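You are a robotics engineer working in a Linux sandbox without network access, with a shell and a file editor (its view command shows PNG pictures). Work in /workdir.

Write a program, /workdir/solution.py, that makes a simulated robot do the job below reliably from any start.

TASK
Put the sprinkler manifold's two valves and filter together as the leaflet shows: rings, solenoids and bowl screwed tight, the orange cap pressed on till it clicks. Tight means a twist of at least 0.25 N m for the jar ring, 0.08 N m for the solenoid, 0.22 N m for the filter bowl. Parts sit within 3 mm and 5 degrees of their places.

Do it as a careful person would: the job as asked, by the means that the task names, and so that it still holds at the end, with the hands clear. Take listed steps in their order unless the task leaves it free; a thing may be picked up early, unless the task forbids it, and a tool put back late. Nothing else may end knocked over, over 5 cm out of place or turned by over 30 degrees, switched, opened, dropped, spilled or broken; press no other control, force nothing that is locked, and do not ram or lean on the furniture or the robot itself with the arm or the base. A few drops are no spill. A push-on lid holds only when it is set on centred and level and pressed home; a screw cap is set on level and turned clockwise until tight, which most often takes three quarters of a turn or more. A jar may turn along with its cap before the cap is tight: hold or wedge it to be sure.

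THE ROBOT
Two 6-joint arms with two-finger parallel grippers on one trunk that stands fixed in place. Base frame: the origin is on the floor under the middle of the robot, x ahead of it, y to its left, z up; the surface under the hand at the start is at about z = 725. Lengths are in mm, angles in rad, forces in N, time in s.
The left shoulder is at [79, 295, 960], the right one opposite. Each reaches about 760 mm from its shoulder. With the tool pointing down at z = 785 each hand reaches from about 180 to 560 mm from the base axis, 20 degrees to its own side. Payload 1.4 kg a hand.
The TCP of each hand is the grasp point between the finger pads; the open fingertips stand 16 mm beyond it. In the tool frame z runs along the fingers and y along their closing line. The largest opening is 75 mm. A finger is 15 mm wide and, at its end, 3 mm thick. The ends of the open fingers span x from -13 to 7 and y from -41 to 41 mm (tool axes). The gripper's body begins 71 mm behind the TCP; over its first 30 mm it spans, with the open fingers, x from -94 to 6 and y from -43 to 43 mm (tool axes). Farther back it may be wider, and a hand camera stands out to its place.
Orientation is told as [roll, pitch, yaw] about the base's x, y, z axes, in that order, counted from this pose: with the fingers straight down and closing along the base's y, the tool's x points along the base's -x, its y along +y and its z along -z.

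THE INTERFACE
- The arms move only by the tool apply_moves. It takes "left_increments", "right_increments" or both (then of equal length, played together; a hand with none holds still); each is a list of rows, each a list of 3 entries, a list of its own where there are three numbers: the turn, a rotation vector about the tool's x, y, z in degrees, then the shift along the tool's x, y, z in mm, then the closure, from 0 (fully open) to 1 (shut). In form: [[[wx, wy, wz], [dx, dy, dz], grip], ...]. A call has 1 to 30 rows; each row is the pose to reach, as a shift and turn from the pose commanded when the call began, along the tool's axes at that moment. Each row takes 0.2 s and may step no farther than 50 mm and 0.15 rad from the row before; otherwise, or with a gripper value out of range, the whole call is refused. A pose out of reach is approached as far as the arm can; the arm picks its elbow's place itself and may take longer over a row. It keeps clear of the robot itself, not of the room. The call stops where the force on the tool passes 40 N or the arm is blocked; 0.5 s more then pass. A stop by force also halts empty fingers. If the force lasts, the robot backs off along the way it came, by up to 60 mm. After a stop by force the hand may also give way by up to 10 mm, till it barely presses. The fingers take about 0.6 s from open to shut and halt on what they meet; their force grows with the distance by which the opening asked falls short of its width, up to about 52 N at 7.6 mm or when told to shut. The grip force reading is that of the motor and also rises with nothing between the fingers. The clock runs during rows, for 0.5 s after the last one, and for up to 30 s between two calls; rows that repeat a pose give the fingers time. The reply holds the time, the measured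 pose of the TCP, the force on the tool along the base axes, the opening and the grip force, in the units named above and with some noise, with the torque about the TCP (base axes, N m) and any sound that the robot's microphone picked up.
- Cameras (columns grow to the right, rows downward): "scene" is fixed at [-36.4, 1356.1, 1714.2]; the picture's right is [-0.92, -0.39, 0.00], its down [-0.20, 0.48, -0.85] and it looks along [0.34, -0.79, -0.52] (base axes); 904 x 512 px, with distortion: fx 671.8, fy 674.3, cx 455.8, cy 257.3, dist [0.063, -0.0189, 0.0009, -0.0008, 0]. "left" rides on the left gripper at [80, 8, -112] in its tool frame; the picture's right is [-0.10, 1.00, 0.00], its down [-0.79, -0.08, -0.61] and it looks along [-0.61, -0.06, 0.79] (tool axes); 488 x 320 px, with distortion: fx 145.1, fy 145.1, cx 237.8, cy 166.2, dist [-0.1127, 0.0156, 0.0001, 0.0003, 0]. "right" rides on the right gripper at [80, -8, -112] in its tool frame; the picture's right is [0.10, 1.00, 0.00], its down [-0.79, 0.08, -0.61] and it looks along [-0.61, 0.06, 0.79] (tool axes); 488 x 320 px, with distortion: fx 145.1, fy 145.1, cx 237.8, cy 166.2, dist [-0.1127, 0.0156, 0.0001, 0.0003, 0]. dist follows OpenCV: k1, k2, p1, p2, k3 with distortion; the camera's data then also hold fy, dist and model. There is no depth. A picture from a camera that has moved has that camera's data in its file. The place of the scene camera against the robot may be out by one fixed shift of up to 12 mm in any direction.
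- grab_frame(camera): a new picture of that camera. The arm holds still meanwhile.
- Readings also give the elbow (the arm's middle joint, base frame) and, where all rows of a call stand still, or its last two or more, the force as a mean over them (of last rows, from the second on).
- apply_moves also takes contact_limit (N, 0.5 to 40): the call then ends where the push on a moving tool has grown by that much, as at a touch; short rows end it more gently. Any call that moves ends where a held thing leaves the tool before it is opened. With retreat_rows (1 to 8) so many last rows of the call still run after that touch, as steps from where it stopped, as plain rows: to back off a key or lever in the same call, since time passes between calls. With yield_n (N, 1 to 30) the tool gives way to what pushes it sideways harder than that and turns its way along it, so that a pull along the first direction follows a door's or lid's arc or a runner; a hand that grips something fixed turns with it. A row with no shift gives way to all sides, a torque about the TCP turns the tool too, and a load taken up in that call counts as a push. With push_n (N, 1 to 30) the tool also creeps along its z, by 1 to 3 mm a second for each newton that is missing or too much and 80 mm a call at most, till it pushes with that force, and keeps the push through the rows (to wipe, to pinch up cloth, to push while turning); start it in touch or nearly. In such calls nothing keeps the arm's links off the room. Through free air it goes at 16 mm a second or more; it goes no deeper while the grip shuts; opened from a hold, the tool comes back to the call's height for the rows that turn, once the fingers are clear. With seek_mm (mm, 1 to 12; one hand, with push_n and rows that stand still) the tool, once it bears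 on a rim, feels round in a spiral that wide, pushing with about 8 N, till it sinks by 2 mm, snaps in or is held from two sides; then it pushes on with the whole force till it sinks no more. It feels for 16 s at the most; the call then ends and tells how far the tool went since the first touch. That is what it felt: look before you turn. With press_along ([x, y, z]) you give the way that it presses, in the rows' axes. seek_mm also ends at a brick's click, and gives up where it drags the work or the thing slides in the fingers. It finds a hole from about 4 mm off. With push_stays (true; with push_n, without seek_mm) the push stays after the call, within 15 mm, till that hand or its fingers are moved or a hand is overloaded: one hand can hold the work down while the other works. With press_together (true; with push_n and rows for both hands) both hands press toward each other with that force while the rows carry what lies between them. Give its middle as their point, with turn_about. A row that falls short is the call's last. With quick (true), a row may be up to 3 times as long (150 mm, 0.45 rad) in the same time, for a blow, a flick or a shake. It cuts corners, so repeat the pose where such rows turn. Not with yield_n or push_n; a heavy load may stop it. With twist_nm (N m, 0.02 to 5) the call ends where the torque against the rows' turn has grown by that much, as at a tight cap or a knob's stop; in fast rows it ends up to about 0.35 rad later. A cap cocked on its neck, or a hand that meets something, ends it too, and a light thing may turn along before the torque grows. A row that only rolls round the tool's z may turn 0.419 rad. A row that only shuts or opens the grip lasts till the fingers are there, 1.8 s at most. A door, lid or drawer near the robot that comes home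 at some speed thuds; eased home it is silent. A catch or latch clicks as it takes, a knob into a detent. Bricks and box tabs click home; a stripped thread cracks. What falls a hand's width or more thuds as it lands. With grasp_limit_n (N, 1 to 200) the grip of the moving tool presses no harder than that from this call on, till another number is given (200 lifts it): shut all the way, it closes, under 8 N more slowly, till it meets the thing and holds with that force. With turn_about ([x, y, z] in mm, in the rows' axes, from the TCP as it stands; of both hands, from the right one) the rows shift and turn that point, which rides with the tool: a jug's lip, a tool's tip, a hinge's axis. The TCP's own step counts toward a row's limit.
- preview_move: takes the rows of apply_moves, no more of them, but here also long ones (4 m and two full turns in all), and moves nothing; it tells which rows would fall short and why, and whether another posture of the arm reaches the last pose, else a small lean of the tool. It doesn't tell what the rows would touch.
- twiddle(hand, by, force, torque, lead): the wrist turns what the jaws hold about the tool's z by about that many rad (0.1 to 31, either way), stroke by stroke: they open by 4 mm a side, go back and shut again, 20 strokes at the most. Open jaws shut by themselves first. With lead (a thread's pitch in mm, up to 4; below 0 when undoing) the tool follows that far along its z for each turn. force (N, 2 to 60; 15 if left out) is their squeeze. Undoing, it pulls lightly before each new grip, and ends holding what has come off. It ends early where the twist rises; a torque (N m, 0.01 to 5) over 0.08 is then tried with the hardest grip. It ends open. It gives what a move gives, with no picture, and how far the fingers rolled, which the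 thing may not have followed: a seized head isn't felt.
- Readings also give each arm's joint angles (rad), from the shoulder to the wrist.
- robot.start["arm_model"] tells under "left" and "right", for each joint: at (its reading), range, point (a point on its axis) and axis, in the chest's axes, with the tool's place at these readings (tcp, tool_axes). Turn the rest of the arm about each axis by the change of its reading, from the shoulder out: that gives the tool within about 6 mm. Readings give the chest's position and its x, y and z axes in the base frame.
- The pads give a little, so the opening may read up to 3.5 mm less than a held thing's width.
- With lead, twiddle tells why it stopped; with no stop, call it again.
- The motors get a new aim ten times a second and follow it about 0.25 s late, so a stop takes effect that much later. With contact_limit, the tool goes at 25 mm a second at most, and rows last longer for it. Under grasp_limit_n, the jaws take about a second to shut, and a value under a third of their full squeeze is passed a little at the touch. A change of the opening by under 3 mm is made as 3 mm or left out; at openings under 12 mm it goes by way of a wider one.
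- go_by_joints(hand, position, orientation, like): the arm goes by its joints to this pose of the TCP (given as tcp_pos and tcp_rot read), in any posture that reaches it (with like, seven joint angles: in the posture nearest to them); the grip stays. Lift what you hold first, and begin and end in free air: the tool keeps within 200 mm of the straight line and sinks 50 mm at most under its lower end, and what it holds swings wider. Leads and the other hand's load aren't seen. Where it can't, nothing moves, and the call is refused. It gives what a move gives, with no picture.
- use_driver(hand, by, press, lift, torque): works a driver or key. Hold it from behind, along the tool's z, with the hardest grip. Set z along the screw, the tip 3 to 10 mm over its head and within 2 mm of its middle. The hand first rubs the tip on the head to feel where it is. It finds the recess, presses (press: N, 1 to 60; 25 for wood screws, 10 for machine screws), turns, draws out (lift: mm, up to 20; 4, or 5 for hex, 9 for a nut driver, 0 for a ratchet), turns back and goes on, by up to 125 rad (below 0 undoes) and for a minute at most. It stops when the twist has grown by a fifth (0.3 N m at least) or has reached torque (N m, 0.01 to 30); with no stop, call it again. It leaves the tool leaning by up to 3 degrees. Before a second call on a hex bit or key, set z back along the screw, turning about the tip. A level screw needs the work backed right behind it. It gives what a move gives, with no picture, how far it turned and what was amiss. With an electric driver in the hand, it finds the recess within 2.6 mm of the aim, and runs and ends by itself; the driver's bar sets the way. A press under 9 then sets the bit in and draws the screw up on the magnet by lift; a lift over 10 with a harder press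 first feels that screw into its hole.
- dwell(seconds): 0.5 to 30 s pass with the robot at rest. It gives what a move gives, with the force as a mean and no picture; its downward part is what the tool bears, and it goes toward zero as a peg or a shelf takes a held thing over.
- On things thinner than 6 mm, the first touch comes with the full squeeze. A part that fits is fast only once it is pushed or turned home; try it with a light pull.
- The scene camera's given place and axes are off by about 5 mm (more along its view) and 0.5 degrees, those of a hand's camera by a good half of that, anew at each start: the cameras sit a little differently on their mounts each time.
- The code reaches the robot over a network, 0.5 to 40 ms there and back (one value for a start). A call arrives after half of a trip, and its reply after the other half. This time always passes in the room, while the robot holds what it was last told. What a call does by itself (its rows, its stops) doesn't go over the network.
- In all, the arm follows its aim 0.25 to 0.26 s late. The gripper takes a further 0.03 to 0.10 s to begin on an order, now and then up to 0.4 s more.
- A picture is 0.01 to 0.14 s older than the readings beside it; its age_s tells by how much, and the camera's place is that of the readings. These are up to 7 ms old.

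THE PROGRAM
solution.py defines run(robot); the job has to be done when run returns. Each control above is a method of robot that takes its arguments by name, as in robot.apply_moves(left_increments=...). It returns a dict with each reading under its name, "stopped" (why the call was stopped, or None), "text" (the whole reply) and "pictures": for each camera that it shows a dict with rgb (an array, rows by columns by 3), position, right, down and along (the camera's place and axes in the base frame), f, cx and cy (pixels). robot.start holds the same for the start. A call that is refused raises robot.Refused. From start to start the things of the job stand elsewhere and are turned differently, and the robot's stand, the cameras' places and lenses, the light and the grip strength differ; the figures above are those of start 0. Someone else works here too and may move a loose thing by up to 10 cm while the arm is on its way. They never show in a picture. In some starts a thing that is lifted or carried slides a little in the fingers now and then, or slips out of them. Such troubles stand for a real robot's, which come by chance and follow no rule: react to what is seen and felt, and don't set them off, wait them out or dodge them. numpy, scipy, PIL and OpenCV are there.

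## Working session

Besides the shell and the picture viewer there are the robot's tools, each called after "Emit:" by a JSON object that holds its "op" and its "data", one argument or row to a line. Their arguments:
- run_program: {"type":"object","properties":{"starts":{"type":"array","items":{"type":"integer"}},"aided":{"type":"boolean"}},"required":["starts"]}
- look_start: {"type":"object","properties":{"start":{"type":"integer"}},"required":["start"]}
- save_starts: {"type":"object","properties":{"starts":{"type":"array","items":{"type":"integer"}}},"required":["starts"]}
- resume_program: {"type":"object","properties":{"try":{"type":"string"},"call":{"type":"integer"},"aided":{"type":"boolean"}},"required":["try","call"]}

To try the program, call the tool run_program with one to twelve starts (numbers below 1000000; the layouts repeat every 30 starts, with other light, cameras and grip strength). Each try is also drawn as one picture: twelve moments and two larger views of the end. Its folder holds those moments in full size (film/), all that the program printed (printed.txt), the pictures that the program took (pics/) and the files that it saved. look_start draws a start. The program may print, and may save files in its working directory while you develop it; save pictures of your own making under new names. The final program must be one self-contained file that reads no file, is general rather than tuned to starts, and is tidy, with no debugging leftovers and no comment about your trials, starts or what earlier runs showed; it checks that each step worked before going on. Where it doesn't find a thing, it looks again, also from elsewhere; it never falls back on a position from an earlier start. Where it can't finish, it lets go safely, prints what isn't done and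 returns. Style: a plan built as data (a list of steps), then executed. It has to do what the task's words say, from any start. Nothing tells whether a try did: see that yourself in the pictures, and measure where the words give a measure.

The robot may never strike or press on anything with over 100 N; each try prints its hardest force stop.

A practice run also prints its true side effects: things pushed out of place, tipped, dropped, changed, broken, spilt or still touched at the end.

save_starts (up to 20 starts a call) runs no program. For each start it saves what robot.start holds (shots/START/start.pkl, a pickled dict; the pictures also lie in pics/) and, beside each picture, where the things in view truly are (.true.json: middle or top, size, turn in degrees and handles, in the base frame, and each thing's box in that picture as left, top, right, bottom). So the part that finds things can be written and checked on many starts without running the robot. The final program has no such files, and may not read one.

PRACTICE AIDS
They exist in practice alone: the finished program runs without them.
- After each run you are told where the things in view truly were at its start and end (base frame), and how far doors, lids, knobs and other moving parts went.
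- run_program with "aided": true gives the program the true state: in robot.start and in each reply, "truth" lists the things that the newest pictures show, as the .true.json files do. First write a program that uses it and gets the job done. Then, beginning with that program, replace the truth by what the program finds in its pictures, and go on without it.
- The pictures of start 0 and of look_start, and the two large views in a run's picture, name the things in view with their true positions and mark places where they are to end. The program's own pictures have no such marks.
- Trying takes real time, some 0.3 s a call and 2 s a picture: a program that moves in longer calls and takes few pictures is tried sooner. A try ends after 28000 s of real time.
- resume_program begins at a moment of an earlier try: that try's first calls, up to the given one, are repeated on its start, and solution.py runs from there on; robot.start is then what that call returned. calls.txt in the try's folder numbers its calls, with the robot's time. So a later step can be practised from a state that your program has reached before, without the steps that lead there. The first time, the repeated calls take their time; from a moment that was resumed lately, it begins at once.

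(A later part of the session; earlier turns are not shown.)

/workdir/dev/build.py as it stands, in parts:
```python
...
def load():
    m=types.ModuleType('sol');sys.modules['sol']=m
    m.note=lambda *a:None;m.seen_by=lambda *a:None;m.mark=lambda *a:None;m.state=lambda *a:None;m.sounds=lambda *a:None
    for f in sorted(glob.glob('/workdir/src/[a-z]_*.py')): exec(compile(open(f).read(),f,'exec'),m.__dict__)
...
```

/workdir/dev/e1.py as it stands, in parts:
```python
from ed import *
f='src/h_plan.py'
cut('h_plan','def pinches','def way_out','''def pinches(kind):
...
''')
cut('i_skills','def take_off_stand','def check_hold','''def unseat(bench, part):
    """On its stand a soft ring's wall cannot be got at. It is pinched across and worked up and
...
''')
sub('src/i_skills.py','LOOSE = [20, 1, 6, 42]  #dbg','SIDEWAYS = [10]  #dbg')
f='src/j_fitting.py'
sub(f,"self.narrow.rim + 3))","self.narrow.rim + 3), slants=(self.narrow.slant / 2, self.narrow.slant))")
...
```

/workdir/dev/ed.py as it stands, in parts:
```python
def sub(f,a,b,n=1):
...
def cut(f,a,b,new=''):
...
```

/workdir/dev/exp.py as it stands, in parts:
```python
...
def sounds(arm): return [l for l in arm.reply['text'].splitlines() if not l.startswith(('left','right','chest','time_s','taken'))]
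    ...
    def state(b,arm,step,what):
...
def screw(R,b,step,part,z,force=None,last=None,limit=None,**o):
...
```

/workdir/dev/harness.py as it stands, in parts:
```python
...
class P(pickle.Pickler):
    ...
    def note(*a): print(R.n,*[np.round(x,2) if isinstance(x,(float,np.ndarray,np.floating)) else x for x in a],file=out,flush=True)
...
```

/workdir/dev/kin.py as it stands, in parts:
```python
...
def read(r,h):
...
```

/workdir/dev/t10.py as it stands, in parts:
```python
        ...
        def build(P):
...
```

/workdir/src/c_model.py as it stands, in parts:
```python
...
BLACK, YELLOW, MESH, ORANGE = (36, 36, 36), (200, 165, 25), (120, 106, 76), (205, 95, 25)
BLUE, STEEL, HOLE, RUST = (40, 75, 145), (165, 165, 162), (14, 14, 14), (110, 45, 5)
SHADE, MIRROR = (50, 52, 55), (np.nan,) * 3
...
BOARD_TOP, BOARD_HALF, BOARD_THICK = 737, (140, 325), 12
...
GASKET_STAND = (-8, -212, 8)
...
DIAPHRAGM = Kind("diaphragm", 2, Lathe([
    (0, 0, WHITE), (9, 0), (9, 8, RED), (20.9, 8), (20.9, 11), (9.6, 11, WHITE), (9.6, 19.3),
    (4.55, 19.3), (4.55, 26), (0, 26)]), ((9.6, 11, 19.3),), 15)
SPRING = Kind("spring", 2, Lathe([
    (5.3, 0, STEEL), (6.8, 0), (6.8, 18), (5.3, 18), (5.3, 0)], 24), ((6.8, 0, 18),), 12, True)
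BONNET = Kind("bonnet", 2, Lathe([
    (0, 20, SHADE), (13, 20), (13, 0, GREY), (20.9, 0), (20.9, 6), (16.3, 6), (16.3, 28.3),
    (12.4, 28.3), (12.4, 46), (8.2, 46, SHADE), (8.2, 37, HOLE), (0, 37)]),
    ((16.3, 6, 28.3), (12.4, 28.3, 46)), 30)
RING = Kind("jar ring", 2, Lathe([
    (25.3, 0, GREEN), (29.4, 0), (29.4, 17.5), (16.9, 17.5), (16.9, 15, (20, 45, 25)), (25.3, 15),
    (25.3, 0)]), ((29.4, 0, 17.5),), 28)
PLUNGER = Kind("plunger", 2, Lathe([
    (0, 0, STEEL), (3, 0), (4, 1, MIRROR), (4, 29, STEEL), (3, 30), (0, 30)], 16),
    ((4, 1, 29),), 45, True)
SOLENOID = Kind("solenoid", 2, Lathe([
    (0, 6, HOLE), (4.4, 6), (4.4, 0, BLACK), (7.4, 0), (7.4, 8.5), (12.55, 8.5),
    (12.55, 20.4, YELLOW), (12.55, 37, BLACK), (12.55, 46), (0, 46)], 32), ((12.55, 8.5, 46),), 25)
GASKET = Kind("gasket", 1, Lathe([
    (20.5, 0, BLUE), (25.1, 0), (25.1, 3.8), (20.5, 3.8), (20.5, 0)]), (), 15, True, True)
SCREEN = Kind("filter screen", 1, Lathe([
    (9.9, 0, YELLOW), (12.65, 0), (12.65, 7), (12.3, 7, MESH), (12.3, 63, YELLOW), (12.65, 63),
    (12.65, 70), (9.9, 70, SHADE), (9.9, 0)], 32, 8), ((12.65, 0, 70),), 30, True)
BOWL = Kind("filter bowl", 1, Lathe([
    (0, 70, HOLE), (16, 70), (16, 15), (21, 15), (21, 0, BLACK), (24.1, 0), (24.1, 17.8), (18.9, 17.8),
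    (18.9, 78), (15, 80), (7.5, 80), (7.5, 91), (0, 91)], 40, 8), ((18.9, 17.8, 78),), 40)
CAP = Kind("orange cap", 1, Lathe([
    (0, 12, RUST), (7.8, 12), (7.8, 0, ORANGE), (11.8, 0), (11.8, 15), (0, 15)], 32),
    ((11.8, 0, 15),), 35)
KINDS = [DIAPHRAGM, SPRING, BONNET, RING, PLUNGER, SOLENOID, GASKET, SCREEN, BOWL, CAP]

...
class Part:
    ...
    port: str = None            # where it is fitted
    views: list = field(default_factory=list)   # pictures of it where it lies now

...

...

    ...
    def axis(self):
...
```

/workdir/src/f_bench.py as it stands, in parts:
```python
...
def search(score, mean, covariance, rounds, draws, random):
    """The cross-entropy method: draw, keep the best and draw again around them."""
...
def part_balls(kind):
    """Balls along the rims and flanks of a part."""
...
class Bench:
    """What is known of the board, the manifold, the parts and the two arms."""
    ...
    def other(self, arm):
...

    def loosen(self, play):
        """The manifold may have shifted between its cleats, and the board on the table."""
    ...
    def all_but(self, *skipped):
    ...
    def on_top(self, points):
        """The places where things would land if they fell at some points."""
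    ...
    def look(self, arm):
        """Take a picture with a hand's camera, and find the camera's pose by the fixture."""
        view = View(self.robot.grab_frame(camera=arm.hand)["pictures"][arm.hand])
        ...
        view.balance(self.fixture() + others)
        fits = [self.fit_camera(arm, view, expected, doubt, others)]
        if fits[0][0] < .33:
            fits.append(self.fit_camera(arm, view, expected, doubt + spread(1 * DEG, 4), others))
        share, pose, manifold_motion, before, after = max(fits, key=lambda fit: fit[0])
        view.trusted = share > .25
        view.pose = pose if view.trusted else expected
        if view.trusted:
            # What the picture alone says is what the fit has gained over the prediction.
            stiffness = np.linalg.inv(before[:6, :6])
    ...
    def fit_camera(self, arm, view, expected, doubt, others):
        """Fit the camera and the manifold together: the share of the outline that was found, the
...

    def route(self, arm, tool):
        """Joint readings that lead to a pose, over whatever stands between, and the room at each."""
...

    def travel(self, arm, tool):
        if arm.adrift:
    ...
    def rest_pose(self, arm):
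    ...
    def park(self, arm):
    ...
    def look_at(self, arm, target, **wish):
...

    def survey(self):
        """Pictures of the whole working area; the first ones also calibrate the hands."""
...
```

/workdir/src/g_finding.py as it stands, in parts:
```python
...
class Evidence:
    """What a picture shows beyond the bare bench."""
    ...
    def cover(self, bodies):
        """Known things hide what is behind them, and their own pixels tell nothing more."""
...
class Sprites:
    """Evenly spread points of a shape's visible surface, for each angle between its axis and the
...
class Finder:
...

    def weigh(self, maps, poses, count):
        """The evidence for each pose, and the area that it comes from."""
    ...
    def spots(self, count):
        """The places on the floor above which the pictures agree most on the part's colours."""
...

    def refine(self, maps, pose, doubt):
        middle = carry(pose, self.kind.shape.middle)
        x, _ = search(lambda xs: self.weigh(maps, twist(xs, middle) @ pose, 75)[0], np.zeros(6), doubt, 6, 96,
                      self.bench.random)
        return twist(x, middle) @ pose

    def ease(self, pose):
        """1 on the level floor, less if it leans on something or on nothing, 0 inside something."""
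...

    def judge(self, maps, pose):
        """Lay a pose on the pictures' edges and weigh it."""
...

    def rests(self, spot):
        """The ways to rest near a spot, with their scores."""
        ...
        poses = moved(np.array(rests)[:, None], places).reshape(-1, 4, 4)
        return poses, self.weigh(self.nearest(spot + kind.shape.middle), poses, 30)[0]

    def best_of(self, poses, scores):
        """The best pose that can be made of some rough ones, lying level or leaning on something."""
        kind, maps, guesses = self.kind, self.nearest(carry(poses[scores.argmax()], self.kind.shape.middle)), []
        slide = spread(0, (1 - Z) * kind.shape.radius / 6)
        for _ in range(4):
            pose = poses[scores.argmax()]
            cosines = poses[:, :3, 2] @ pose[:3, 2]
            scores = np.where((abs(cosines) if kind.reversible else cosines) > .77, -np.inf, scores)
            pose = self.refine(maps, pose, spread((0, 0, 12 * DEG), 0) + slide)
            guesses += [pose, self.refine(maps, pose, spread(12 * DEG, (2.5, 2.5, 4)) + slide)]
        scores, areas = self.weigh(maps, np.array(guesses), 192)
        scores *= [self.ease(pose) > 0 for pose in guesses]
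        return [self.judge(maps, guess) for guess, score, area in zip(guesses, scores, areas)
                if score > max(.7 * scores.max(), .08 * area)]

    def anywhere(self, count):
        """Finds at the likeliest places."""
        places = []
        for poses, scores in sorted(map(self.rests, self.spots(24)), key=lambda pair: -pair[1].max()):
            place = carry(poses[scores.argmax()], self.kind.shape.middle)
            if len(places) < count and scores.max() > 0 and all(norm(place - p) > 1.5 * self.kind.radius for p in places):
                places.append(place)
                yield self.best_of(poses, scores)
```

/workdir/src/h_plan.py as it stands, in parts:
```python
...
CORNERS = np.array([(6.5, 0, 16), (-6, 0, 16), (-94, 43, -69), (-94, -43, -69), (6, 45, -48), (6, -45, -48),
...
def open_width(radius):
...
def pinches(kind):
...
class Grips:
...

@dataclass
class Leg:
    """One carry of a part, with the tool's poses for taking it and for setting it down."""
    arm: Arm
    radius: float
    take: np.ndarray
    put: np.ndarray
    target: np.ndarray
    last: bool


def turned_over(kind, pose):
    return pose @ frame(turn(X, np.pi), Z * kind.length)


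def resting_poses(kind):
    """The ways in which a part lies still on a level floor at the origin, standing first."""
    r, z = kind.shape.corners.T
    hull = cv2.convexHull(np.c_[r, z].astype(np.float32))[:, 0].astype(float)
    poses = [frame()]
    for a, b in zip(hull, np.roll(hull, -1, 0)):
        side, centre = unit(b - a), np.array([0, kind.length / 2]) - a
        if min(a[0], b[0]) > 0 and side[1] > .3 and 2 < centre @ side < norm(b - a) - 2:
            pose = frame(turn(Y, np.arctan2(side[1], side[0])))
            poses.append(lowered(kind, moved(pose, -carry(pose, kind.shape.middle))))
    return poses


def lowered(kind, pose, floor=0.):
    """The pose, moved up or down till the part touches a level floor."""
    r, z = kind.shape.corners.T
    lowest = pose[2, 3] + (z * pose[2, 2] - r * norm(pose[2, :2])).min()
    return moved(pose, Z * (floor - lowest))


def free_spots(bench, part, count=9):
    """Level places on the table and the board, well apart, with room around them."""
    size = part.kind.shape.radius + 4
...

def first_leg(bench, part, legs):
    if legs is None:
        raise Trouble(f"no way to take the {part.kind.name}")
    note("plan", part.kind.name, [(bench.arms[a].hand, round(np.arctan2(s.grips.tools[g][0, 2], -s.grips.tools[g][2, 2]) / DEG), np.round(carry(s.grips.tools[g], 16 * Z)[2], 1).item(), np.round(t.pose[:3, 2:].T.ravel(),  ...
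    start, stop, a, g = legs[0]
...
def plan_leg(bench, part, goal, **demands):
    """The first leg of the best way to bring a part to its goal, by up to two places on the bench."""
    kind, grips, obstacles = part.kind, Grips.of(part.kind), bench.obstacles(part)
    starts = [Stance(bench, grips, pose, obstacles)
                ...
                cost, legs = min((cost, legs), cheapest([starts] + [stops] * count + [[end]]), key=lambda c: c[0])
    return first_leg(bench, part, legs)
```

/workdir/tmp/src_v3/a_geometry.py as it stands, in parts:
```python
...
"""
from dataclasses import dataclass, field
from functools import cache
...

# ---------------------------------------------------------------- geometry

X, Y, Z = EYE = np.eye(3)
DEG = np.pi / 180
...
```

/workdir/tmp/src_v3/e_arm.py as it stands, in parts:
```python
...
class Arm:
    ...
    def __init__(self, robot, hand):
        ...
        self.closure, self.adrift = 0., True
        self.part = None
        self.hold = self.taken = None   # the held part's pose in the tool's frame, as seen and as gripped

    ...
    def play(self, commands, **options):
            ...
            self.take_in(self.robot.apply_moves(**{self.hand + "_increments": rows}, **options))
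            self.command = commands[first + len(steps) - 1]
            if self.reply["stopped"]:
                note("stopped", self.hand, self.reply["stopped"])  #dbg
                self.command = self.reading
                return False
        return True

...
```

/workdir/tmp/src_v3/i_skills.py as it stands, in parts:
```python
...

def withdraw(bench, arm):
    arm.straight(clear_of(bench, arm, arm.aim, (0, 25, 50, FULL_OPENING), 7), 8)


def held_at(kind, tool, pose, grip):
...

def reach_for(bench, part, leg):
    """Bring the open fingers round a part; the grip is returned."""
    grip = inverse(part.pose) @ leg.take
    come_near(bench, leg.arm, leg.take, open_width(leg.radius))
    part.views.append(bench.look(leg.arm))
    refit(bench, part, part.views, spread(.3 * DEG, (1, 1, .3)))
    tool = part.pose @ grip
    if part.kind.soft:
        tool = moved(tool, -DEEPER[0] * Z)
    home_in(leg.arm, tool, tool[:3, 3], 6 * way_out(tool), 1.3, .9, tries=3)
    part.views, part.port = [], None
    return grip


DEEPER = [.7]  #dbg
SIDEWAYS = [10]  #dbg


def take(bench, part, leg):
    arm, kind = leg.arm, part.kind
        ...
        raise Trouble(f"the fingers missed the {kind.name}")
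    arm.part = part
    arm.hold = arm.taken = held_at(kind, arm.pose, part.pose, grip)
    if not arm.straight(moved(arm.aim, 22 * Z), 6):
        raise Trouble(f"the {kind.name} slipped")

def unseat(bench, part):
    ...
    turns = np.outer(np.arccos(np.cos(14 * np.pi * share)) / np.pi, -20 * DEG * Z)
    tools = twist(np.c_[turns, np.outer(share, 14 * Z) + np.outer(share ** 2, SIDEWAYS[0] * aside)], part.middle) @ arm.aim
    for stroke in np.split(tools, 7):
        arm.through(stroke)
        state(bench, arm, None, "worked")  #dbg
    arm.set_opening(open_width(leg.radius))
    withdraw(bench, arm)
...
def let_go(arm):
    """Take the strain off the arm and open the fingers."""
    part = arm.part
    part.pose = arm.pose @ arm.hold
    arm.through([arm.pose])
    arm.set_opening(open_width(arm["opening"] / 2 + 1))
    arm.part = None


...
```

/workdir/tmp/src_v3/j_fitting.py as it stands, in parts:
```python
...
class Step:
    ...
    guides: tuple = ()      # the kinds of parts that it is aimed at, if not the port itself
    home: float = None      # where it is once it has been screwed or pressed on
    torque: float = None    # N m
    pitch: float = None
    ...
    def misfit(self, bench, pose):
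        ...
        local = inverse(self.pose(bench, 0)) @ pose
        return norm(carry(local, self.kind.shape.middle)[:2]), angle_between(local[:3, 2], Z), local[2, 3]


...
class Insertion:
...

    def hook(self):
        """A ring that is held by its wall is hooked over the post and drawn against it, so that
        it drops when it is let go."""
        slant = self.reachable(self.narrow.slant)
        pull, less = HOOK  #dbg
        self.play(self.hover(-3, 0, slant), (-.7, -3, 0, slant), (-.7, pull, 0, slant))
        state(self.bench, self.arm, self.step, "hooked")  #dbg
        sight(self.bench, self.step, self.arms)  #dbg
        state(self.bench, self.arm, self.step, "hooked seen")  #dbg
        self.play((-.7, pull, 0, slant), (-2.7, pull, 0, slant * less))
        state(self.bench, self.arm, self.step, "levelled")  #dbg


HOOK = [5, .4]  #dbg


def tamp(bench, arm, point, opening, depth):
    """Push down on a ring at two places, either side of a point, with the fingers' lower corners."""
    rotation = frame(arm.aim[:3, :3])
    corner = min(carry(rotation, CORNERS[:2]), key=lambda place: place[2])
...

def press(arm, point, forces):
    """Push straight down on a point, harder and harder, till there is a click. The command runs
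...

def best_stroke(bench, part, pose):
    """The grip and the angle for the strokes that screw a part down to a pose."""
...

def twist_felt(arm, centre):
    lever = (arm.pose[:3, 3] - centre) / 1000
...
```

View /workdir/tmp/a.jpg

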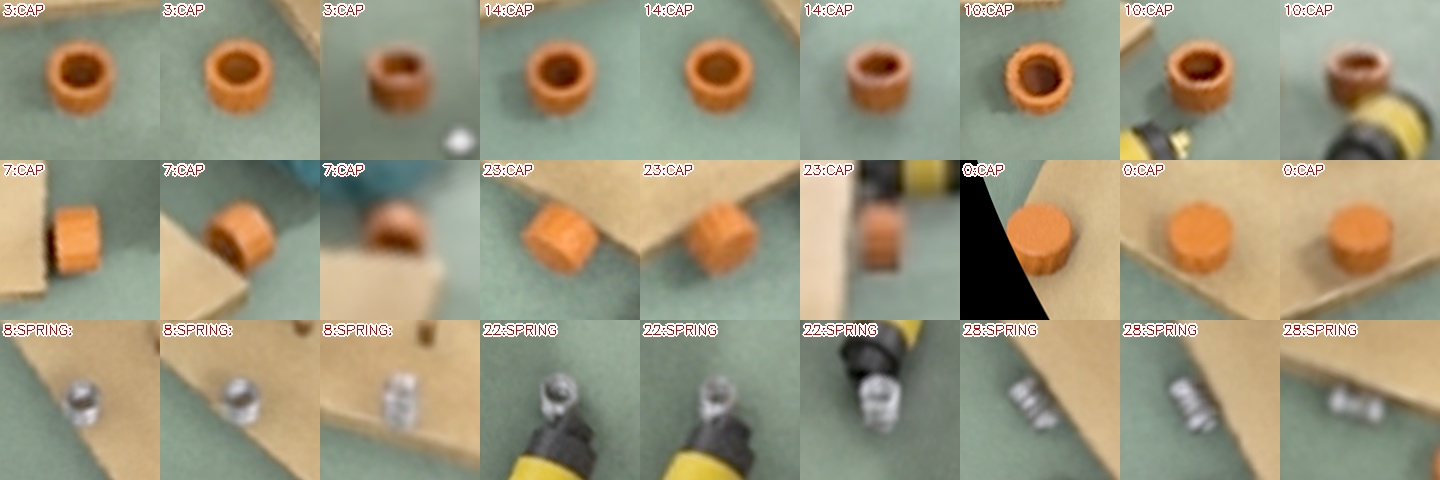

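```bash
cd /workdir/dev; df -h /workdir | tail -1; python - <<'E'
from ed import *
# ---------------- finding
s=open('/workdir/src/g_finding.py').read()
a=s.index('@dataclass\nclass Find:')
s=s[:a]+'''@dataclass
class Find:
    pose: np.ndarray
    score: float            # the evidence of the colours
    quality: float          # the same for each pixel
    share: float            # of the outline that meets an edge
    ease: float             # how readily a part would stay in that pose

    @property
    def worth(self):
        return self.score * self.share ** 2 * self.ease

    @property
    def likely(self):
        return self.quality > .07 and self.share > .14


class Finder:
    """Looks for one kind of part in some pictures."""

    def __init__(self, bench, kind, pictures, sought=()):
        self.bench, self.kind, self.sprites, self.others = bench, kind, Sprites.of(kind), bench.all_but(*sought)
        self.levels = [lowered(kind, turned_over(kind, frame()))] + resting_poses(kind)
        self.maps = [(picture, picture.maps(self.sprites.colours)) for picture in pictures]

    def middle(self, pose):
        return carry(pose, self.kind.shape.middle)

    def nearest(self, point):
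        """The pictures that show a point best, with their maps."""
        def distance(picture):
            pixel, far = picture.view.project(point), norm(point - picture.view.eye)
            free = picture.view.shows(pixel) and picture.view.sample(pixel / 2, picture.depth) > far - 30
            return far + 1e3 * (not free)
        return sorted(self.maps, key=lambda pair: distance(pair[0]))[:5]

'''+s[s.index('    def weigh('):s.index('    def refine(')]+'''    def refine(self, maps, pose, doubt):
        middle = self.middle(pose)
        x, _ = search(lambda xs: self.weigh(maps, twist(xs, middle) @ pose, 75)[0], np.zeros(6), doubt, 6, 96,
                      self.bench.random)
        return twist(x, middle) @ pose

'''+s[s.index('    def ease('):s.index('    def judge(')]+'''    def judge(self, pose, doubt=None):
        """Lay a pose on the pictures' edges and weigh it. A pose that comes with its doubt is an expected one."""
        maps, ease = self.nearest(self.middle(pose)), self.ease(pose) if doubt is None else 1.1
        if doubt is None:
            doubt = spread((1e-4, 1e-4, 3 * DEG), (1.5, 1.5, .2)) if ease == 1 else spread(3 * DEG, 1.5)
        motion, _, share = fit_bodies([picture.view for picture, _ in maps], [(self.kind.shape, pose)], self.others,
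                                      self.middle(pose), doubt, (3, 2) if len(maps) > 2 else (5, 3))
        pose = motion @ pose
        (score,), (area,) = self.weigh(maps, pose[None], 192)
        if self.kind.reversible and pose[2, 2] < 0:
            pose = turned_over(self.kind, pose)
        return Find(pose, score, score / (area + .2 * self.sprites.areas.mean()), share, ease)

    def judge_best(self, maps, poses):
        scores, areas = self.weigh(maps, np.array(poses), 192)
        scores *= [self.ease(pose) > 0 for pose in poses]
        return [self.judge(pose) for pose, score, area in zip(poses, scores, areas)
                if score > max(.7 * scores.max(), .06 * area)]

'''+s[s.index('    def rests('):s.index('    def best_of(')]+'''    def best_of(self, poses, scores):
        """The finds that can be made of some rough poses, lying level or leaning on something."""
        kind, maps, guesses = self.kind, self.nearest(self.middle(poses[scores.argmax()])), []
        slide = spread(0, (1 - Z) * kind.shape.radius / 6)
        for _ in range(4):
            pose = poses[scores.argmax()]
            cosines = poses[:, :3, 2] @ pose[:3, 2]
            scores = np.where((abs(cosines) if kind.reversible else cosines) > .77, -np.inf, scores)
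            pose = self.refine(maps, pose, spread((0, 0, 12 * DEG), 0) + slide)
            guesses += [pose, self.refine(maps, pose, spread(12 * DEG, (2.5, 2.5, 4)) + slide)]
        return self.judge_best(maps, guesses)

    def around(self, pose):
        """The finds at and near a pose."""
        maps = self.nearest(self.middle(pose))
        strays = [self.refine(maps, pose, spread(turns * DEG, shifts)) for turns, shifts in ((5, 2), (12, 4), (25, 6))]
        return [self.judge(pose)] + self.judge_best(maps, strays) + self.best_of(*self.rests(self.middle(pose)))

    def anywhere(self, count):
        """The finds at the likeliest places."""
        places, finds = [], []
        for poses, scores in sorted(map(self.rests, self.spots(24)), key=lambda pair: -pair[1].max()):
            place = self.middle(poses[scores.argmax()])
            if len(places) < count and scores.max() > 0 and all(norm(place - p) > 1.5 * self.kind.radius for p in places):
                places.append(place)
                finds += self.best_of(poses, scores)
        return finds


def take_stock(bench, views, kinds, refuted=()):
    """List the parts that are missing and that the pictures show, but not at places where they were sought in vain."""
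    pictures = [Evidence(view, bench, ()) for view in views]
    for kind in kinds:
        finds = Finder(bench, kind, pictures).anywhere(bench.missing(kind) + 3) if bench.missing(kind) else []
        for find in sorted(finds, key=lambda find: -find.worth):
            part = Part(kind, find.pose)
            taken = [p.middle for p in (*bench.parts, *refuted) if p.kind is kind]
            if find.likely and bench.missing(kind) and all(norm(part.middle - p) > 1.5 * kind.radius for p in taken):
                bench.parts.append(part)
                found(bench, part, find, views, "stock")  #dbg
                for picture in pictures:
                    picture.cover([part.body])


def search_bench(bench, refuted=()):
    """Survey the bench and list all loose parts anew."""
    views = bench.survey()
    bench.parts, bench.surveyed = [part for part in bench.parts if part.port], True
    take_stock(bench, views, KINDS, refuted)
'''
s=s.replace("self.weigh(self.nearest(spot + kind.shape.middle), poses, 30)","self.weigh(self.nearest(places[-1] + kind.shape.middle), poses, 30)") if 0 else s
open('/workdir/src/g_finding.py','w').write(s)
sub('src/c_model.py','KINDS = [DIAPHRAGM, SPRING, BONNET, RING, PLUNGER, SOLENOID, GASKET, SCREEN, BOWL, CAP]','KINDS = [RING, DIAPHRAGM, CAP, GASKET, BONNET, BOWL, SOLENOID, SCREEN, SPRING, PLUNGER]     # the plainest first')
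sub('src/c_model.py','''    views: list''','''    tight: bool = False
    views: list''')
sub('src/c_model.py','(110, 45, 5)','(125, 52, 8)')
sub('src/a_geometry.py','''

# ---------------------------------------------------------------- geometry''','''

class Slipped(Trouble):
    """A part has left the fingers."""


# ---------------------------------------------------------------- geometry''')
sub('src/a_geometry.py','dataclass, field','dataclass, field, replace')
# ---------------- arm
sub('src/e_arm.py','''        self.part = None
''','''        self.part = self.width = None   # what is held, and the opening with which
''')
sub('src/e_arm.py','''            self.command = commands[first + len(steps) - 1]
            if self.reply["stopped"]:
                note("stopped", self.hand, self.reply["stopped"])  #dbg
                self.command = self.reading
                return False
''','''            stopped = self.reply["stopped"] or ""
            stopped and note("stopped", self.hand, stopped)  #dbg
            self.command = self.reading if stopped else commands[first + len(steps) - 1]
            if self.part and (self["opening"] < self.width / 3 or "left the tool" in stopped):
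                part, self.part = self.part, None
                part.pose = self.pose @ self.hold
                raise Slipped(f"the {part.kind.name} slipped out of the fingers")
            if stopped:
                return False
''')
# ---------------- bench
sub('src/f_bench.py','''    def loosen(self, play):''','''    def missing(self, kind):
        return kind.count - sum(part.kind is kind for part in self.parts)

    def loosen(self, play):''')
sub('src/f_bench.py','''        fits = [self.fit_camera(arm, view, expected, doubt, others)]
        if fits[0][0] < .33:
            fits.append(self.fit_camera(arm, view, expected, doubt + spread(1 * DEG, 4), others))
        share, pose, manifold_motion, before, after = max(fits, key=lambda fit: fit[0])
        view.trusted = share > .25
        view.pose = pose if view.trusted else expected
        if view.trusted:
''','''        fits = []
        for more, wanted in ((0, .33), (4, .25), (15, 0)):
            fits.append((*self.fit_camera(arm, view, expected, doubt + spread(more * DEG / 5, more), others), more))
            if max(fit[0] for fit in fits) > wanted:
                break
        share, pose, manifold_motion, before, after, more = max(fits, key=lambda fit: fit[0] - fit[-1] / 300)
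        view.trusted = share > .25
        view.pose = pose if view.trusted else expected
        if view.trusted:
            for each in self.arms:
                each.calibration.loosen(more * (share > fits[0][0] + .1))
''')
cut('f_bench','    def route(self','    def travel(','''    def detours(self, arm, ends):
        """Corners of ways between two poses: first straight over the bench at some height, then at random."""
        outward = unit((ends[:, :3, 3] - arm.shoulder[:3, 3]) * [1, 1, 0])
        start, stop = angles = arm.angles_for(ends)
        for inward, level in product((.25, -.1), (0, 50, 80, 110, 140, 175, 210)):
            rise = np.maximum(BOARD_TOP + level - ends[:, 2, 3], 0)[:, None] * (level > 0)
            yield start, *arm.angles_for(moved(ends, rise * (Z - inward * outward))), stop
        high = np.c_[angles[:, :1], np.tile(arm.angles_for(self.rest_pose(arm))[1:], (2, 1))]
        for _ in range(80):
            lifted = arm.angles_for(moved(ends, self.random.normal((0, 0, 20), 12, (2, 3))))
            lifted = np.where(slack(lifted)[:, None] > .02, lifted, angles)
            far = lifted + self.random.uniform(.1, 1, (2, 1)) * (high - lifted) + self.random.normal(0, .08, (2, 6))
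            yield start, lifted[0], *far, lifted[1], stop

    def route(self, arm, tool):
        """Joint readings that lead to a pose, over whatever stands between, and the room at each."""
        ends, obstacles = np.array([arm.aim, tool]), self.obstacles()
        wanted = np.minimum(self.room(arm, arm.angles_for(ends), obstacles) - 1.5, 14)
        best = (-np.inf, None)
        for number, corners in enumerate(map(np.array, self.detours(arm, ends))):
            if best[0] >= -number / 7:
                break
            if slack(corners[1:-1]).min() < min(.02, slack(corners[[0, -1]]).min()) or np.isnan(corners).any():
                continue
            path = np.vstack([np.linspace(a, b, int(norm(b - a) / .035) + 2)[1:] for a, b in zip(corners, corners[1:])])
            away = norm(arm.tool_at(path)[:, None, :3, 3] - ends[:, :3, 3])
            room = self.room(arm, path, obstacles)
            spare = (room - np.minimum((wanted + .15 * away).min(1), 14)).min()
            if spare > best[0] and room.min() > min(wanted.min(), 4):
                best = spare, (path, room)
        number > 7 and note("route", number, best[0], wanted)  #dbg
        if best[1] is None:
            raise Trouble("no clear way for the arm")
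        return best[1]

''')
cut('f_bench','    def survey(self',None,'''    def look_closely(self, target):
        """Two pictures of a place, from different sides."""
        arm = self.arms[int(carry(inverse(self.board), target)[1] < 10)]
        self.park(self.other(arm))
        first = np.sign(target[1] - (arm.pose @ arm.mount)[1, 3]) * 35 * DEG
        return [self.look_at(arm, target, distance=125, elevation=50 * DEG, aside=aside) for aside in (first, -first)]

    def survey(self):
        """Pictures of the whole working area. The first survey also calibrates the hands; later
        ones look from other places."""
        stations = np.array([(-60, 60, 0), (-130, 20, -30), (40, 130, 25), (-170, 160, 25), (-110, 270, -20),
                             (60, 280, -30), (50, 260, 30)])
        views = []
        for arm in self.arms:
            self.park(self.other(arm))
            own = []
            for x, y, aside in stations + self.surveyed * self.random.uniform(-1, 1, stations.shape) * (40, 30, 20):
                target = carry(self.board, (x, y * arm.side, 0))
                own.append(self.look_at(arm, target, distance=220, aside=aside * DEG * arm.side))
            if not self.surveyed:
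                arm.find_fingers(own[:4])
            views += [view for view in own if view.trusted]
        return views
''')
sub('src/f_bench.py','''        """Take a picture with''','''        """Take a picture with''')
# ---------------- plan
sub('src/h_plan.py','''def first_leg(bench, part, legs):
    if legs is None:
        raise Trouble(f"no way to take the {part.kind.name}")
''','''def first_leg(bench, part, legs):
''')
sub('src/h_plan.py','    return first_leg(bench, part, legs)','    return legs and first_leg(bench, part, legs)')
sub('src/h_plan.py','by up to two places on the bench."""','by up to two places on the\n    bench; None if there is no way."""')
# ---------------- skills
cut('i_skills','def reach_for(','def take(','''def reach_for(bench, part, leg):
    """Bring the open fingers round a part, if it is still there; the grip is returned."""
    grip = inverse(part.pose) @ leg.take
    come_near(bench, leg.arm, leg.take, open_width(leg.radius))
    view = bench.look(leg.arm)
    here, *others = Finder(bench, part.kind, [Evidence(view, bench, (part,))], (part,)).around(part.pose)
    found(bench, part, here, [view], "reach", others)  #dbg
    if (here.quality < 0 or norm((here.pose - part.pose) @ np.r_[part.kind.shape.middle, 1]) > 4
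            or any(other.likely and other.worth > 3 * here.worth for other in others)):
        raise Trouble(f"the {part.kind.name} has moved")
    refit(bench, part, part.views + [view], spread(.3 * DEG, (1, 1, .3)))
    tool, part.views = part.pose @ grip, []
    home_in(leg.arm, tool, tool[:3, 3], 6 * way_out(tool), 1.3, .9, tries=3)
    return grip


''')
sub('src/i_skills.py','''    arm.part = part
''','''    arm.part, arm.width = part, arm["opening"]
''')
sub('src/i_skills.py','''raise Trouble(f"the {kind.name} slipped")''','''raise Trouble(f"the {kind.name} does not come away")''')
sub('src/i_skills.py','SIDEWAYS[0] * aside','10 * aside')
sub('src/i_skills.py','''        arm.through(stroke)
        state(bench, arm, None, "worked")  #dbg
''','''        arm.through(stroke)
''')
sub('src/i_skills.py','''    part = arm.part
    part.pose = arm.pose @ arm.hold
    arm.through([arm.pose])
    arm.set_opening(open_width(arm["opening"] / 2 + 1))
    arm.part = None
''','''    part, arm.part = arm.part, None
    part.pose = arm.pose @ arm.hold
    arm.through([arm.pose])
    arm.set_opening(open_width(arm["opening"] / 2 + 1 + part.kind.soft))
''')
sub('src/i_skills.py','''    withdraw(bench, arm)
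    part.views = [bench.look(arm)]
    refit(bench, part, part.views, spread(1 * DEG, (2, 2, .3)))
''','''    withdraw(bench, arm)
''')
# ---------------- fitting
sub('src/j_fitting.py','''    home: float = None      # where it is once it has been screwed or pressed on
''','''    fasten: object = None   # how it is then screwed or pressed on
    home: float = None      # and where that leaves it
''')
sub('src/j_fitting.py','''        return norm(carry(local, self.kind.shape.middle)[:2]), angle_between(local[:3, 2], Z), local[2, 3]
''','''        middle = carry(local, self.kind.shape.middle) - self.kind.shape.middle
        return norm(middle[:2]), angle_between(local[:3, 2], Z), middle[2]

    def is_placed(self, bench, part):
        offset, lean, height = self.misfit(bench, part.pose)
        return offset < 3.5 and lean < (20 if self.kind.soft else 8) * DEG and height < self.rest + 3.5

    def is_done(self, bench, part):
        _, lean, height = self.misfit(bench, part.pose)
        fast = not self.fasten or lean < 5 * DEG and height < self.home + 2 and (part.tight or not self.torque)
        return self.is_placed(bench, part) and fast
''')
cut('j_fitting','    def hook(self)','def press(','''    def hook(self):
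        """A ring that is held by its wall is hooked over the post, drawn against it and levelled."""
        slant = self.reachable(self.narrow.slant)
        station = (2, 2, 0, slant)
        self.play(self.hover(-2, 0, slant), (2, -2, 0, slant), station)
        for _ in range(2):
            sight(self.bench, self.step, self.arms)
            miss = (self.arm.pose @ self.arm.hold)[:3, 3] - self.point
            ahead, aside = miss @ self.forward, miss @ self.across
            state(self.bench, self.arm, self.step, "hooked")  #dbg
            if ahead > -.9 and abs(aside) < .6:
                break
            before, station = station, np.add(station, (0, .9 * max(-ahead - .3, 0), -.9 * aside, 0))
            self.play(before, station)
        self.play(station, (-2, *station[1:3], min(slant, 4 * DEG)))
        state(self.bench, self.arm, self.step, "levelled")  #dbg


''')
cut('j_fitting','def press(','def best_stroke(','''def press(arm, point, forces, travel=np.inf):
    """Push straight down on a point, harder and harder, till there is a snap or the hand has gone
    so far. The command runs ahead by what the joints give, so the hand keeps its place and its angle."""
    aim, start, bias = arm.aim, arm.pose, np.zeros(6)
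    for force in forces:
        angles = arm.angles_for(twist(bias, point) @ aim)
        arm.follow([angles + arm.give(angles, point, -force * Z)], 3)
        drift = untwist(arm.pose @ inverse(start), point)
        note("press", force, drift[3:], sounds(arm))  #dbg
        if "snap" in arm.reply["text"] or -drift[5] > travel or arm.reply["stopped"]:
            break
        bias = bias - drift * [.5, .5, .5, .75, .75, 0]
    arm.follow([arm.angles_for(aim)], 6)


def snap_on(bench, step, part):
    """Press on the middle of a cap with the shut fingers' lower corner."""
    point, choices, obstacles = carry(part.pose, part.kind.length * Z), [], bench.obstacles()
    for arm in bench.arms:
        offset = point - arm.shoulder[:3, 3]
        swing, tilt = grid(np.arange(-45, 46, 15) * DEG, np.arange(15, 71, 5) * DEG)
        tools = tool_pose(point, np.arctan2(offset[1], offset[0]) + swing, tilt) @ shift(*-CORNERS[0])
        angles = arm.angles_for(moved(tools, 8 * Z))
        costs = reach_cost(angles) + 2 * tilt + abs(swing) + 10 / np.clip(bench.room(arm, angles, obstacles, 0), .1, 7)
        costs = np.where(slack(angles) > .15, costs, np.inf)
        choices.append((costs.min(), arm, tools[costs.argmin()]))
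    cost, arm, tool = min(choices, key=lambda choice: choice[0])
    if cost > 10:
        raise Trouble(f"no way to press on the {part.kind.name}")
    come_near(bench, arm, tool, 0)
    bench.look(arm)
    bias = home_in(arm, moved(tool, 4 * Z), point, 5 * Z, 1, 1.2)
    arm.straight(twist(bias, point) @ moved(tool, -1.5 * Z), 3)
    press(arm, point, range(5, 36, 5))
    withdraw(bench, arm)


def push_down(bench, step, part):
    """Push a ring down its post with the open fingertips, one on its high side and one on its low."""
    rim, width = step.pose(bench, step.narrow.rim)[:3, 3], 2 * step.narrow.radius + 4.5
    stance = Stance(bench, Grips(pinches(part.kind)), step.pose(bench, step.narrow.rim - 2.4), bench.obstacles(part))
    stance.costs += 3 * abs(stance.rolled[:, :3, 0] @ unit(part.axis * [1, 1, 0]))
    _, leg = stance.best(1)
    if leg is None:
        raise Trouble(f"no way to press on the {part.kind.name}")
    above = max(part.middle[2] + part.kind.length / 2 + width / 2 * norm(part.axis[:2]) - rim[2], 0)
    arm, rotation, point = leg.arm, frame(leg.take[:3, :3]), rim + above * Z
    tool = moved(rotation, point - min(carry(rotation, CORNERS[:2]), key=lambda corner: corner[2]))
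    come_near(bench, arm, moved(tool, 3 * Z), width)
    error = arm["opening"] - width
    if abs(error) > .7:
        arm.set_opening(width + 8)
        arm.set_opening(width - error)
    bench.look(arm)
    bias = home_in(arm, moved(tool, 8 * Z), rim, 5 * Z, 9, 9, tries=1)
    bench.look(arm)
    bias = home_in(arm, moved(tool, 3 * Z), rim, 5 * Z, .5, 1.2, bias)
    arm.straight(twist(bias, rim) @ moved(tool, -2 * Z), 2)
    press(arm, point, (1, 2, 3, 4, 5.5, 7, 9, 11, 14, 17, 20, 24, 28), above + 14)
    arm.straight(moved(tool, 4 * Z), 6)
    withdraw(bench, arm)


''')
cut('j_fitting','def twist_felt(',None,'''def screw(bench, step, part):
    """Turn a part clockwise, stroke by stroke, till it is down and the twist stops the hand at once."""
    leg, span = best_stroke(bench, part, step.pose(bench, step.home))
    arm, grip, height = leg.arm, inverse(leg.target) @ leg.take, step.misfit(bench, part.pose)[2]
    part.pose = step.pose(bench, height)
    note("stroke", arm.hand, span / DEG, angle_between(leg.take[:3, 2], -Z) / DEG)  #dbg
    come_near(bench, arm, part.pose @ grip, open_width(leg.radius))
    bench.look(arm)
    arm.straight(part.pose @ grip, 7)
    torque, stalls, heights, turned = 1.1 * step.torque, 0, [height], 0.
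    while sum(1 for _ in heights) * span < 2 * np.pi * ((step.rest - step.home) / step.pitch + 3) and not part.tight:
        tool, centre = part.pose @ grip, part.pose[:3, 3]
        if turned:
            arm.through([*arc(tool, centre, turned, 0), tool])
        arm.squeeze(part.kind.squeeze)
        if abs(arm["opening"] - 2 * leg.radius + 1.5) > 4:
            raise Trouble(f"the fingers missed the {part.kind.name}")
        start, pace = arm.pose, .14 if height > step.home + 1.6 else .08
        free = arm.through(arc(moved(tool, -1.5 * Z), centre, 0, span, pace), twist_nm=torque)
        stalled = "torque" in (arm.reply["stopped"] or "")
        turned = -untwist(arm.pose @ inverse(start), centre)[2]
        note("turn", turned / DEG, arm["opening"], arm["gripper_force"], sounds(arm))  #dbg
        if free:
            arm.through([arm.pose])
        arm.set_opening(open_width(leg.radius))
        height = max(height - step.pitch * turned / (2 * np.pi), step.home - 1)
        if len(heights) % 3 == 0 or not free or height < step.home + 2.5 or part.kind.radius < 15:
            bench.loosen(.3 if free else 1.5)
            view, part.pose = bench.look(arm), step.pose(bench, height)
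            refit(bench, part, [view], spread(1 * DEG, (.8, .8, 1.5)))
            found(bench, part, None, [view], "screw")  #dbg
            offset, _, height = step.misfit(bench, part.pose)
            if offset > 3.5:
                raise Trouble(f"the {part.kind.name} is off its thread")
        part.pose = step.pose(bench, height)
        heights.append(height)
        stalls = stalls + 1 if stalled and turned < 15 * DEG else 0
        if height < step.home + 1.5:
            # Fingers that slip on a part that is down have turned it harder than was asked.
            slipping = (sum(h < step.home + 1.5 for h in heights) - 1) * span > 2 * np.pi * (2.5 / step.pitch + .5)
            part.tight = stalls >= 2 or slipping
        elif stalls >= 2:
            torque, stalls = 1.5 * torque, 0
            if torque > 3 * step.torque:
                break
    withdraw(bench, arm)
''')
sub('src/j_fitting.py','while sum(1 for _ in heights) * span','while len(heights) * span')
open('/workdir/src/k_job.py','w').write('''# ---------------------------------------------------------------- the job

def valve_steps(port):
    return [Step(DIAPHRAGM, port, Narrow(50, 21, -4 * DEG, 8), 35.3),
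            Step(SPRING, port, Narrow(61.3, 5, 10 * DEG), 55, (DIAPHRAGM,)),
            Step(BONNET, port, Narrow(50, 21, -4 * DEG), 46.3),
            Step(RING, port, Narrow(74.6, 16.5, 5 * DEG, 15), 48, (BONNET,), screw, 39.5, .25, 3),
            Step(PLUNGER, port, Narrow(83.3, 4), 77.2, (BONNET,)),
            Step(SOLENOID, port, Narrow(107.2, 4), 88.3, (BONNET, PLUNGER), screw, 83.5, .08, 1.5)]


PLAN = [step for pair in zip(valve_steps("middle valve"), valve_steps("right valve")) for step in pair] + [
    Step(GASKET, "filter", Narrow(50, 20, 12 * DEG), 49, (), push_down, 36.8),
    Step(SCREEN, "filter", Narrow(50, 13, -5 * DEG), 42),
    Step(BOWL, "filter", Narrow(50, 20, 2.5 * DEG), 48.7, (), screw, 39.5, .22, 3),
    Step(CAP, "filter", Narrow(130.5, 7.5, 8 * DEG), 126, (BOWL,), snap_on, 119.5)]


def examine(bench, step, part):
    """Measure a part in its pictures; tell whether it is there."""
    finder = Finder(bench, part.kind, [Evidence(view, bench, (part,)) for view in part.views], (part,))
    finds = finder.around(part.pose)
    if step.misfit(bench, part.pose)[0] < 30:
        finds += [finder.judge(step.pose(bench, height), spread(1 * DEG, (.8, .8, 1.5)))
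                  for height in np.arange(step.home or step.rest, step.rest + 4, 3)]
    best = max(finds, key=lambda find: find.worth)
    found(bench, part, best, part.views, "examine", finds, step)  #dbg
    if best.likely:
        part.pose = best.pose
    return best.likely


def locate(bench, step):
    """The part for a step, seen from close by. If it isn't where it was, it is sought near there
    and then all over the bench."""
    refuted, surveys = [], 0
    while len(refuted) < 6:
        loose = [part for part in bench.parts if part.kind is step.kind and not part.port]
        if bench.missing(step.kind) and surveys < (1 if loose else 3):
            search_bench(bench, refuted)
            surveys += 1
            continue
        if not loose:
            break
        part = min(loose, key=lambda part: min(step.misfit(bench, part.pose)[0], 35))
        if part.views and examine(bench, step, part) and step.is_placed(bench, part):
            return part
        part.views = bench.look_closely(part.middle)
        if examine(bench, step, part):
            return part
        bench.parts.remove(part)
        refuted.append(part)
        take_stock(bench, part.views, [step.kind], refuted)
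    raise Trouble(f"the {step.kind.name} is not to be found")


def put_in(bench, step, leg):
    """Set the held part in its place and let go of it; it keeps pictures of the result."""
    arm, part, insertion = leg.arm, leg.arm.part, Insertion(bench, step, leg.arm, leg.put)
    insertion.approach()
    if part.kind.soft:
        insertion.hook()
    else:
        insertion.insert()
    if step.fasten is screw:
        for watcher in insertion.arms[1:]:
            bench.park(watcher)
        arm.through(arc(arm.aim, insertion.point, 0, 30 * DEG))
    elif step.fasten is snap_on:
        press(arm, insertion.point, range(5, 31, 5))
    let_go(arm)
    bench.loosen(.4)
    withdraw(bench, arm)
    part.views = [bench.look(each) for each in (insertion.arms[:1] if step.fasten is screw else insertion.arms)]


def bring(bench, step, part):
    """Carry a part to its place, or as far toward it as one grip allows."""
    leg = step.plan_leg(bench, part)
    if leg is None:
        return dislodge(bench, step, part)
    origin = part.pose
    take(bench, part, leg)
    try:
        put_in(bench, step, leg) if leg.last else set_down(bench, leg)
    except Trouble as trouble:
        note("put back", trouble)  #dbg
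        if leg.arm.part:
            set_down(bench, replace(leg, put=leg.take, target=origin))
        raise trouble


def dislodge(bench, step, part):
    """Do something about a part that cannot be taken as it lies."""
    if part.kind.soft and norm(part.middle - carry(bench.board, GASKET_STAND)) < 15:
        unseat(bench, part)
    elif part.kind.soft and step.misfit(bench, part.pose)[0] < 8:
        push_down(bench, step, part)
    else:
        bench.parts.sort(key=lambda other: other is part)
        shove(bench, part)


def shove(bench, part):
    raise Trouble(f"no way to take the {part.kind.name}")


def free_hands(bench):
    """Put down what is still held, open the fingers and draw the hands back from whatever they are at."""
    for arm in bench.arms:
        with suppress(Trouble):
            if arm.part:
                pose = arm.pose @ arm.hold
                floor = bench.on_top(carry(pose, part_balls(arm.part.kind)[:, :3]))[:, 2].max()
                arm.straight(moved(arm.aim, (lowered(arm.part.kind, pose, floor) - pose)[:3, 3]), 8, contact_limit=12)
        with suppress(Trouble):
            if arm.part:
                let_go(arm)
            elif arm.closure > 1 - (arm["opening"] - 2) / FULL_OPENING:
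                arm.set_opening(open_width(arm["opening"] / 2 + 1))
            if bench.room(arm, arm.readings[None], bench.obstacles())[0] < 8 or arm.reply["stopped"]:
                withdraw(bench, arm)


def carry_out(bench, step):
    """Look at the part and make the next move with it, again and again, till the step is seen to be done."""
    idle, lowest, last = 0, np.inf, None
    for _ in range(16):
        part = None
        try:
            part = locate(bench, step)
            height = step.misfit(bench, part.pose)[2]
            note("STEP", part.kind.name, step.port, np.array(step.misfit(bench, part.pose)) * [1, 57.3, 1], idle)  #dbg
            if step.is_done(bench, part):
                part.pose, part.port, part.views = step.pose(bench, step.home or step.rest), step.port, []
                return
            idle, lowest = (idle + 1, lowest) if height > lowest - 1 else (0, height)
            if step.fasten and step.is_placed(bench, part) and (idle < 2 or height < step.rest - 2.5):
                part.views = []
                step.fasten(bench, step, part)
            else:
                idle, lowest = 0, np.inf
                bring(bench, step, part)
        except (Trouble, bench.robot.Refused) as trouble:
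            print(f"{step.kind.name}, {step.port}: {trouble}")
            troubled(bench, step, trouble)  #dbg
            last = trouble
            bench.loosen(1.5)
            if isinstance(trouble, Slipped):
                part.pose = frame(EYE, bench.on_top(part.middle[None])[0])
            for each in bench.parts:
                each.views = []
            free_hands(bench)
    raise Trouble(last or f"the {step.kind.name} does not stay in its place")


def run(robot):
    bench, steps = Bench(robot), list(PLAN)
    try:
        search_bench(bench)
        while steps:
            carry_out(bench, steps[0])
            steps.pop(0)
    except (Trouble, robot.Refused) as trouble:
        print(f"Given up: {trouble}. Not done:", "; ".join(f"{step.kind.name} ({step.port})" for step in steps))
    free_hands(bench)
    for arm in bench.arms:
        with suppress(Trouble):
            bench.park(arm)
    if not steps:
        print("The valves and the filter are put together.")
''')
sub('src/a_geometry.py','from dataclasses','from contextlib import suppress\nfrom dataclasses')
sub('dev/build.py','m.sounds=lambda *a:None','m.sounds=lambda *a:None;m.found=lambda *a:None;m.troubled=lambda *a:None')
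E
cat dry.py | head -80; cat tr.py
```

```text
/dev/vda        252G  4.6G   77G   6% /
"""run solution.py on the mock"""
from mock import *
import importlib.util
os.makedirs('/workdir/tmp/dry',exist_ok=True);os.chdir('/workdir/tmp/dry')
sp=importlib.util.spec_from_file_location('solx','/workdir/solution.py');m=importlib.util.module_from_spec(sp);sp.loader.exec_module(m)
M=Mock(int(sys.argv[1]) if len(sys.argv)>1 else 0);M.start['truth']=truth_of(0)
old=S.Arm.squeeze
def sq(a,f,d=0):
    old(a,f,d);a.reply[a.hand+'_opening']=M.w
    M.st[a.hand+'_opening']=M.w
S.Arm.squeeze=sq
ow=S.open_width
def ow2(r): M.w=2*r;return ow(r)
S.open_width=ow2
import exp
def rs(R,b,p,a): p.pose=S.twist(np.array([.35,0,0,0,-5,1.]),p.middle)@p.pose
exp.reseed=rs
import gx;gx.reseed=rs;gx.seated=lambda R:False
m.run(M)
import re,sys
f=sys.argv[1];lo,hi=int(sys.argv[2]),int(sys.argv[3]);skip=sys.argv[4] if len(sys.argv)>4 else 'look|miss|fingers|refit'
import glob
f=glob.glob(f'/workdir/runs/{f.split("_")[0].zfill(3)}_start{f.split("_")[1]}/trace.txt')[0];n=0
for l in open(f).read().splitlines():
    if l.split() and l.split()[0].isdigit(): n=int(l.split()[0])
    if re.search(skip,l) or not lo<=n<=hi: continue
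    l=re.sub(r' +',' ',l).replace('[ ','[').replace(' ]',']').replace(' None []','').replace(' []','').replace("'foot_top_z': ",'').replace('.0,',',').replace('.0]',']')
    l=re.sub(r'(-?\d+\.\d)\d(?=[ \]])',lambda m:m.group(1) if 'M [' not in l[:m.start()] and 'refit' not in l and 'look' not in l else m.group(0),l)
    print(l[:200])
```

```bash
cd /workdir/dev; cat mock.py; sed -n 1,12p ../runs/019_start29/calls.txt | cut -c1-150; ls ../runs/019_start29 | head -30
```

```text
"""kinematic stand-in for the robot, for catching slips in the code before a real try"""
from harness import *
import util
from scipy.spatial.transform import Rotation as Ro
class Refused(Exception): pass
class Mock:
    Refused=Refused
    def __init__(s,i):
        s.start=util.load(i);s.st={k:v for k,v in s.start.items() if k!='pictures'};s.cmd={}
        for h in S.SIDES: s.cmd[h]=S.frame(Ro.from_euler('xyz',s.st[h+'_tcp_rot']).as_matrix()@S.FINGERS_DOWN,s.st[h+'_tcp_pos'])
        s.mount={h:S.inverse(s.cmd[h])@S.View(s.start['pictures'][h]).pose for h in S.SIDES}
        g=[t for t in truth_of(i) if t['name']=='gasket'][0]['centre'];s.B=S.shift(g[0]+8,g[1]+212,737);s.extra=lambda:[];s.calls=0
    def rep(s,h):
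        M=s.cmd[h];s.st[h+'_tcp_pos']=M[:3,3].tolist();s.st[h+'_tcp_rot']=Ro.from_matrix(M[:3,:3]@S.FINGERS_DOWN).as_euler('xyz').tolist();s.calls+=1;return dict(s.st)
    def go_by_joints(s,hand,position,orientation):
        s.cmd[hand]=S.frame(Ro.from_euler('xyz',orientation).as_matrix()@S.FINGERS_DOWN,position);return s.rep(hand)
    def apply_moves(s,**k):
        for h in S.SIDES:
            if h+'_increments' in k:
                rows=k[h+'_increments'];assert 0<len(rows)<=30;c=p=s.cmd[h]
                for w,d,g in rows:
                    M=c@S.frame(Ro.from_rotvec(np.radians(w)).as_matrix(),d);x=S.untwist(M@S.inverse(p),p[:3,3]);p=M
                    assert S.norm(x[:3])<=.15 and S.norm(x[3:])<=50 and 0<=g<=1,x
                s.cmd[h]=M;s.st[h+'_opening']=s.opening(h,75*(1-g));return s.rep(h)
    def opening(s,h,w): return w
    def grab_frame(s,camera):
        p=dict(s.start['pictures'][camera]);C=s.cmd[camera]@s.mount[camera];p.update(position=C[:3,3],right=C[:3,0],down=C[:3,1],along=C[:3,2])
        v=S.View(p);px=v.pixels(1);half=s.st[camera+'_opening']/2
        bodies=S.placed(s.B,S.BOARD+S.MANIFOLD+S.TABLE)+s.extra()+S.placed(s.cmd[camera],S.PALM+[(f,S.shift(y=k*half)) for f,k in zip(S.FINGER_SHAPES,(1,-1))])
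        c=S.cast(bodies,v.eye,v.rays(px))[1];im=np.nan_to_num(c,nan=140).reshape(v.size[0],v.size[1],3).transpose(1,0,2)
        p['rgb']=cv2.GaussianBlur(im,None,.8).astype(np.uint8);return dict(pictures={camera:p})
1 0.8 s go_by_joints
2 3.5 s apply_moves
3 4.2 s go_by_joints
4 7.6 s apply_moves
5 7.6 s grab_frame
6 10.7 s apply_moves
7 10.8 s grab_frame
8 14.7 s apply_moves
9 14.7 s grab_frame
10 19.5 s apply_moves
11 19.5 s grab_frame
12 21.9 s apply_moves
calls.txt
end.pkl
film
film.png
marks0.jpg
pics
printed.txt
solution.py
trace.txt
```

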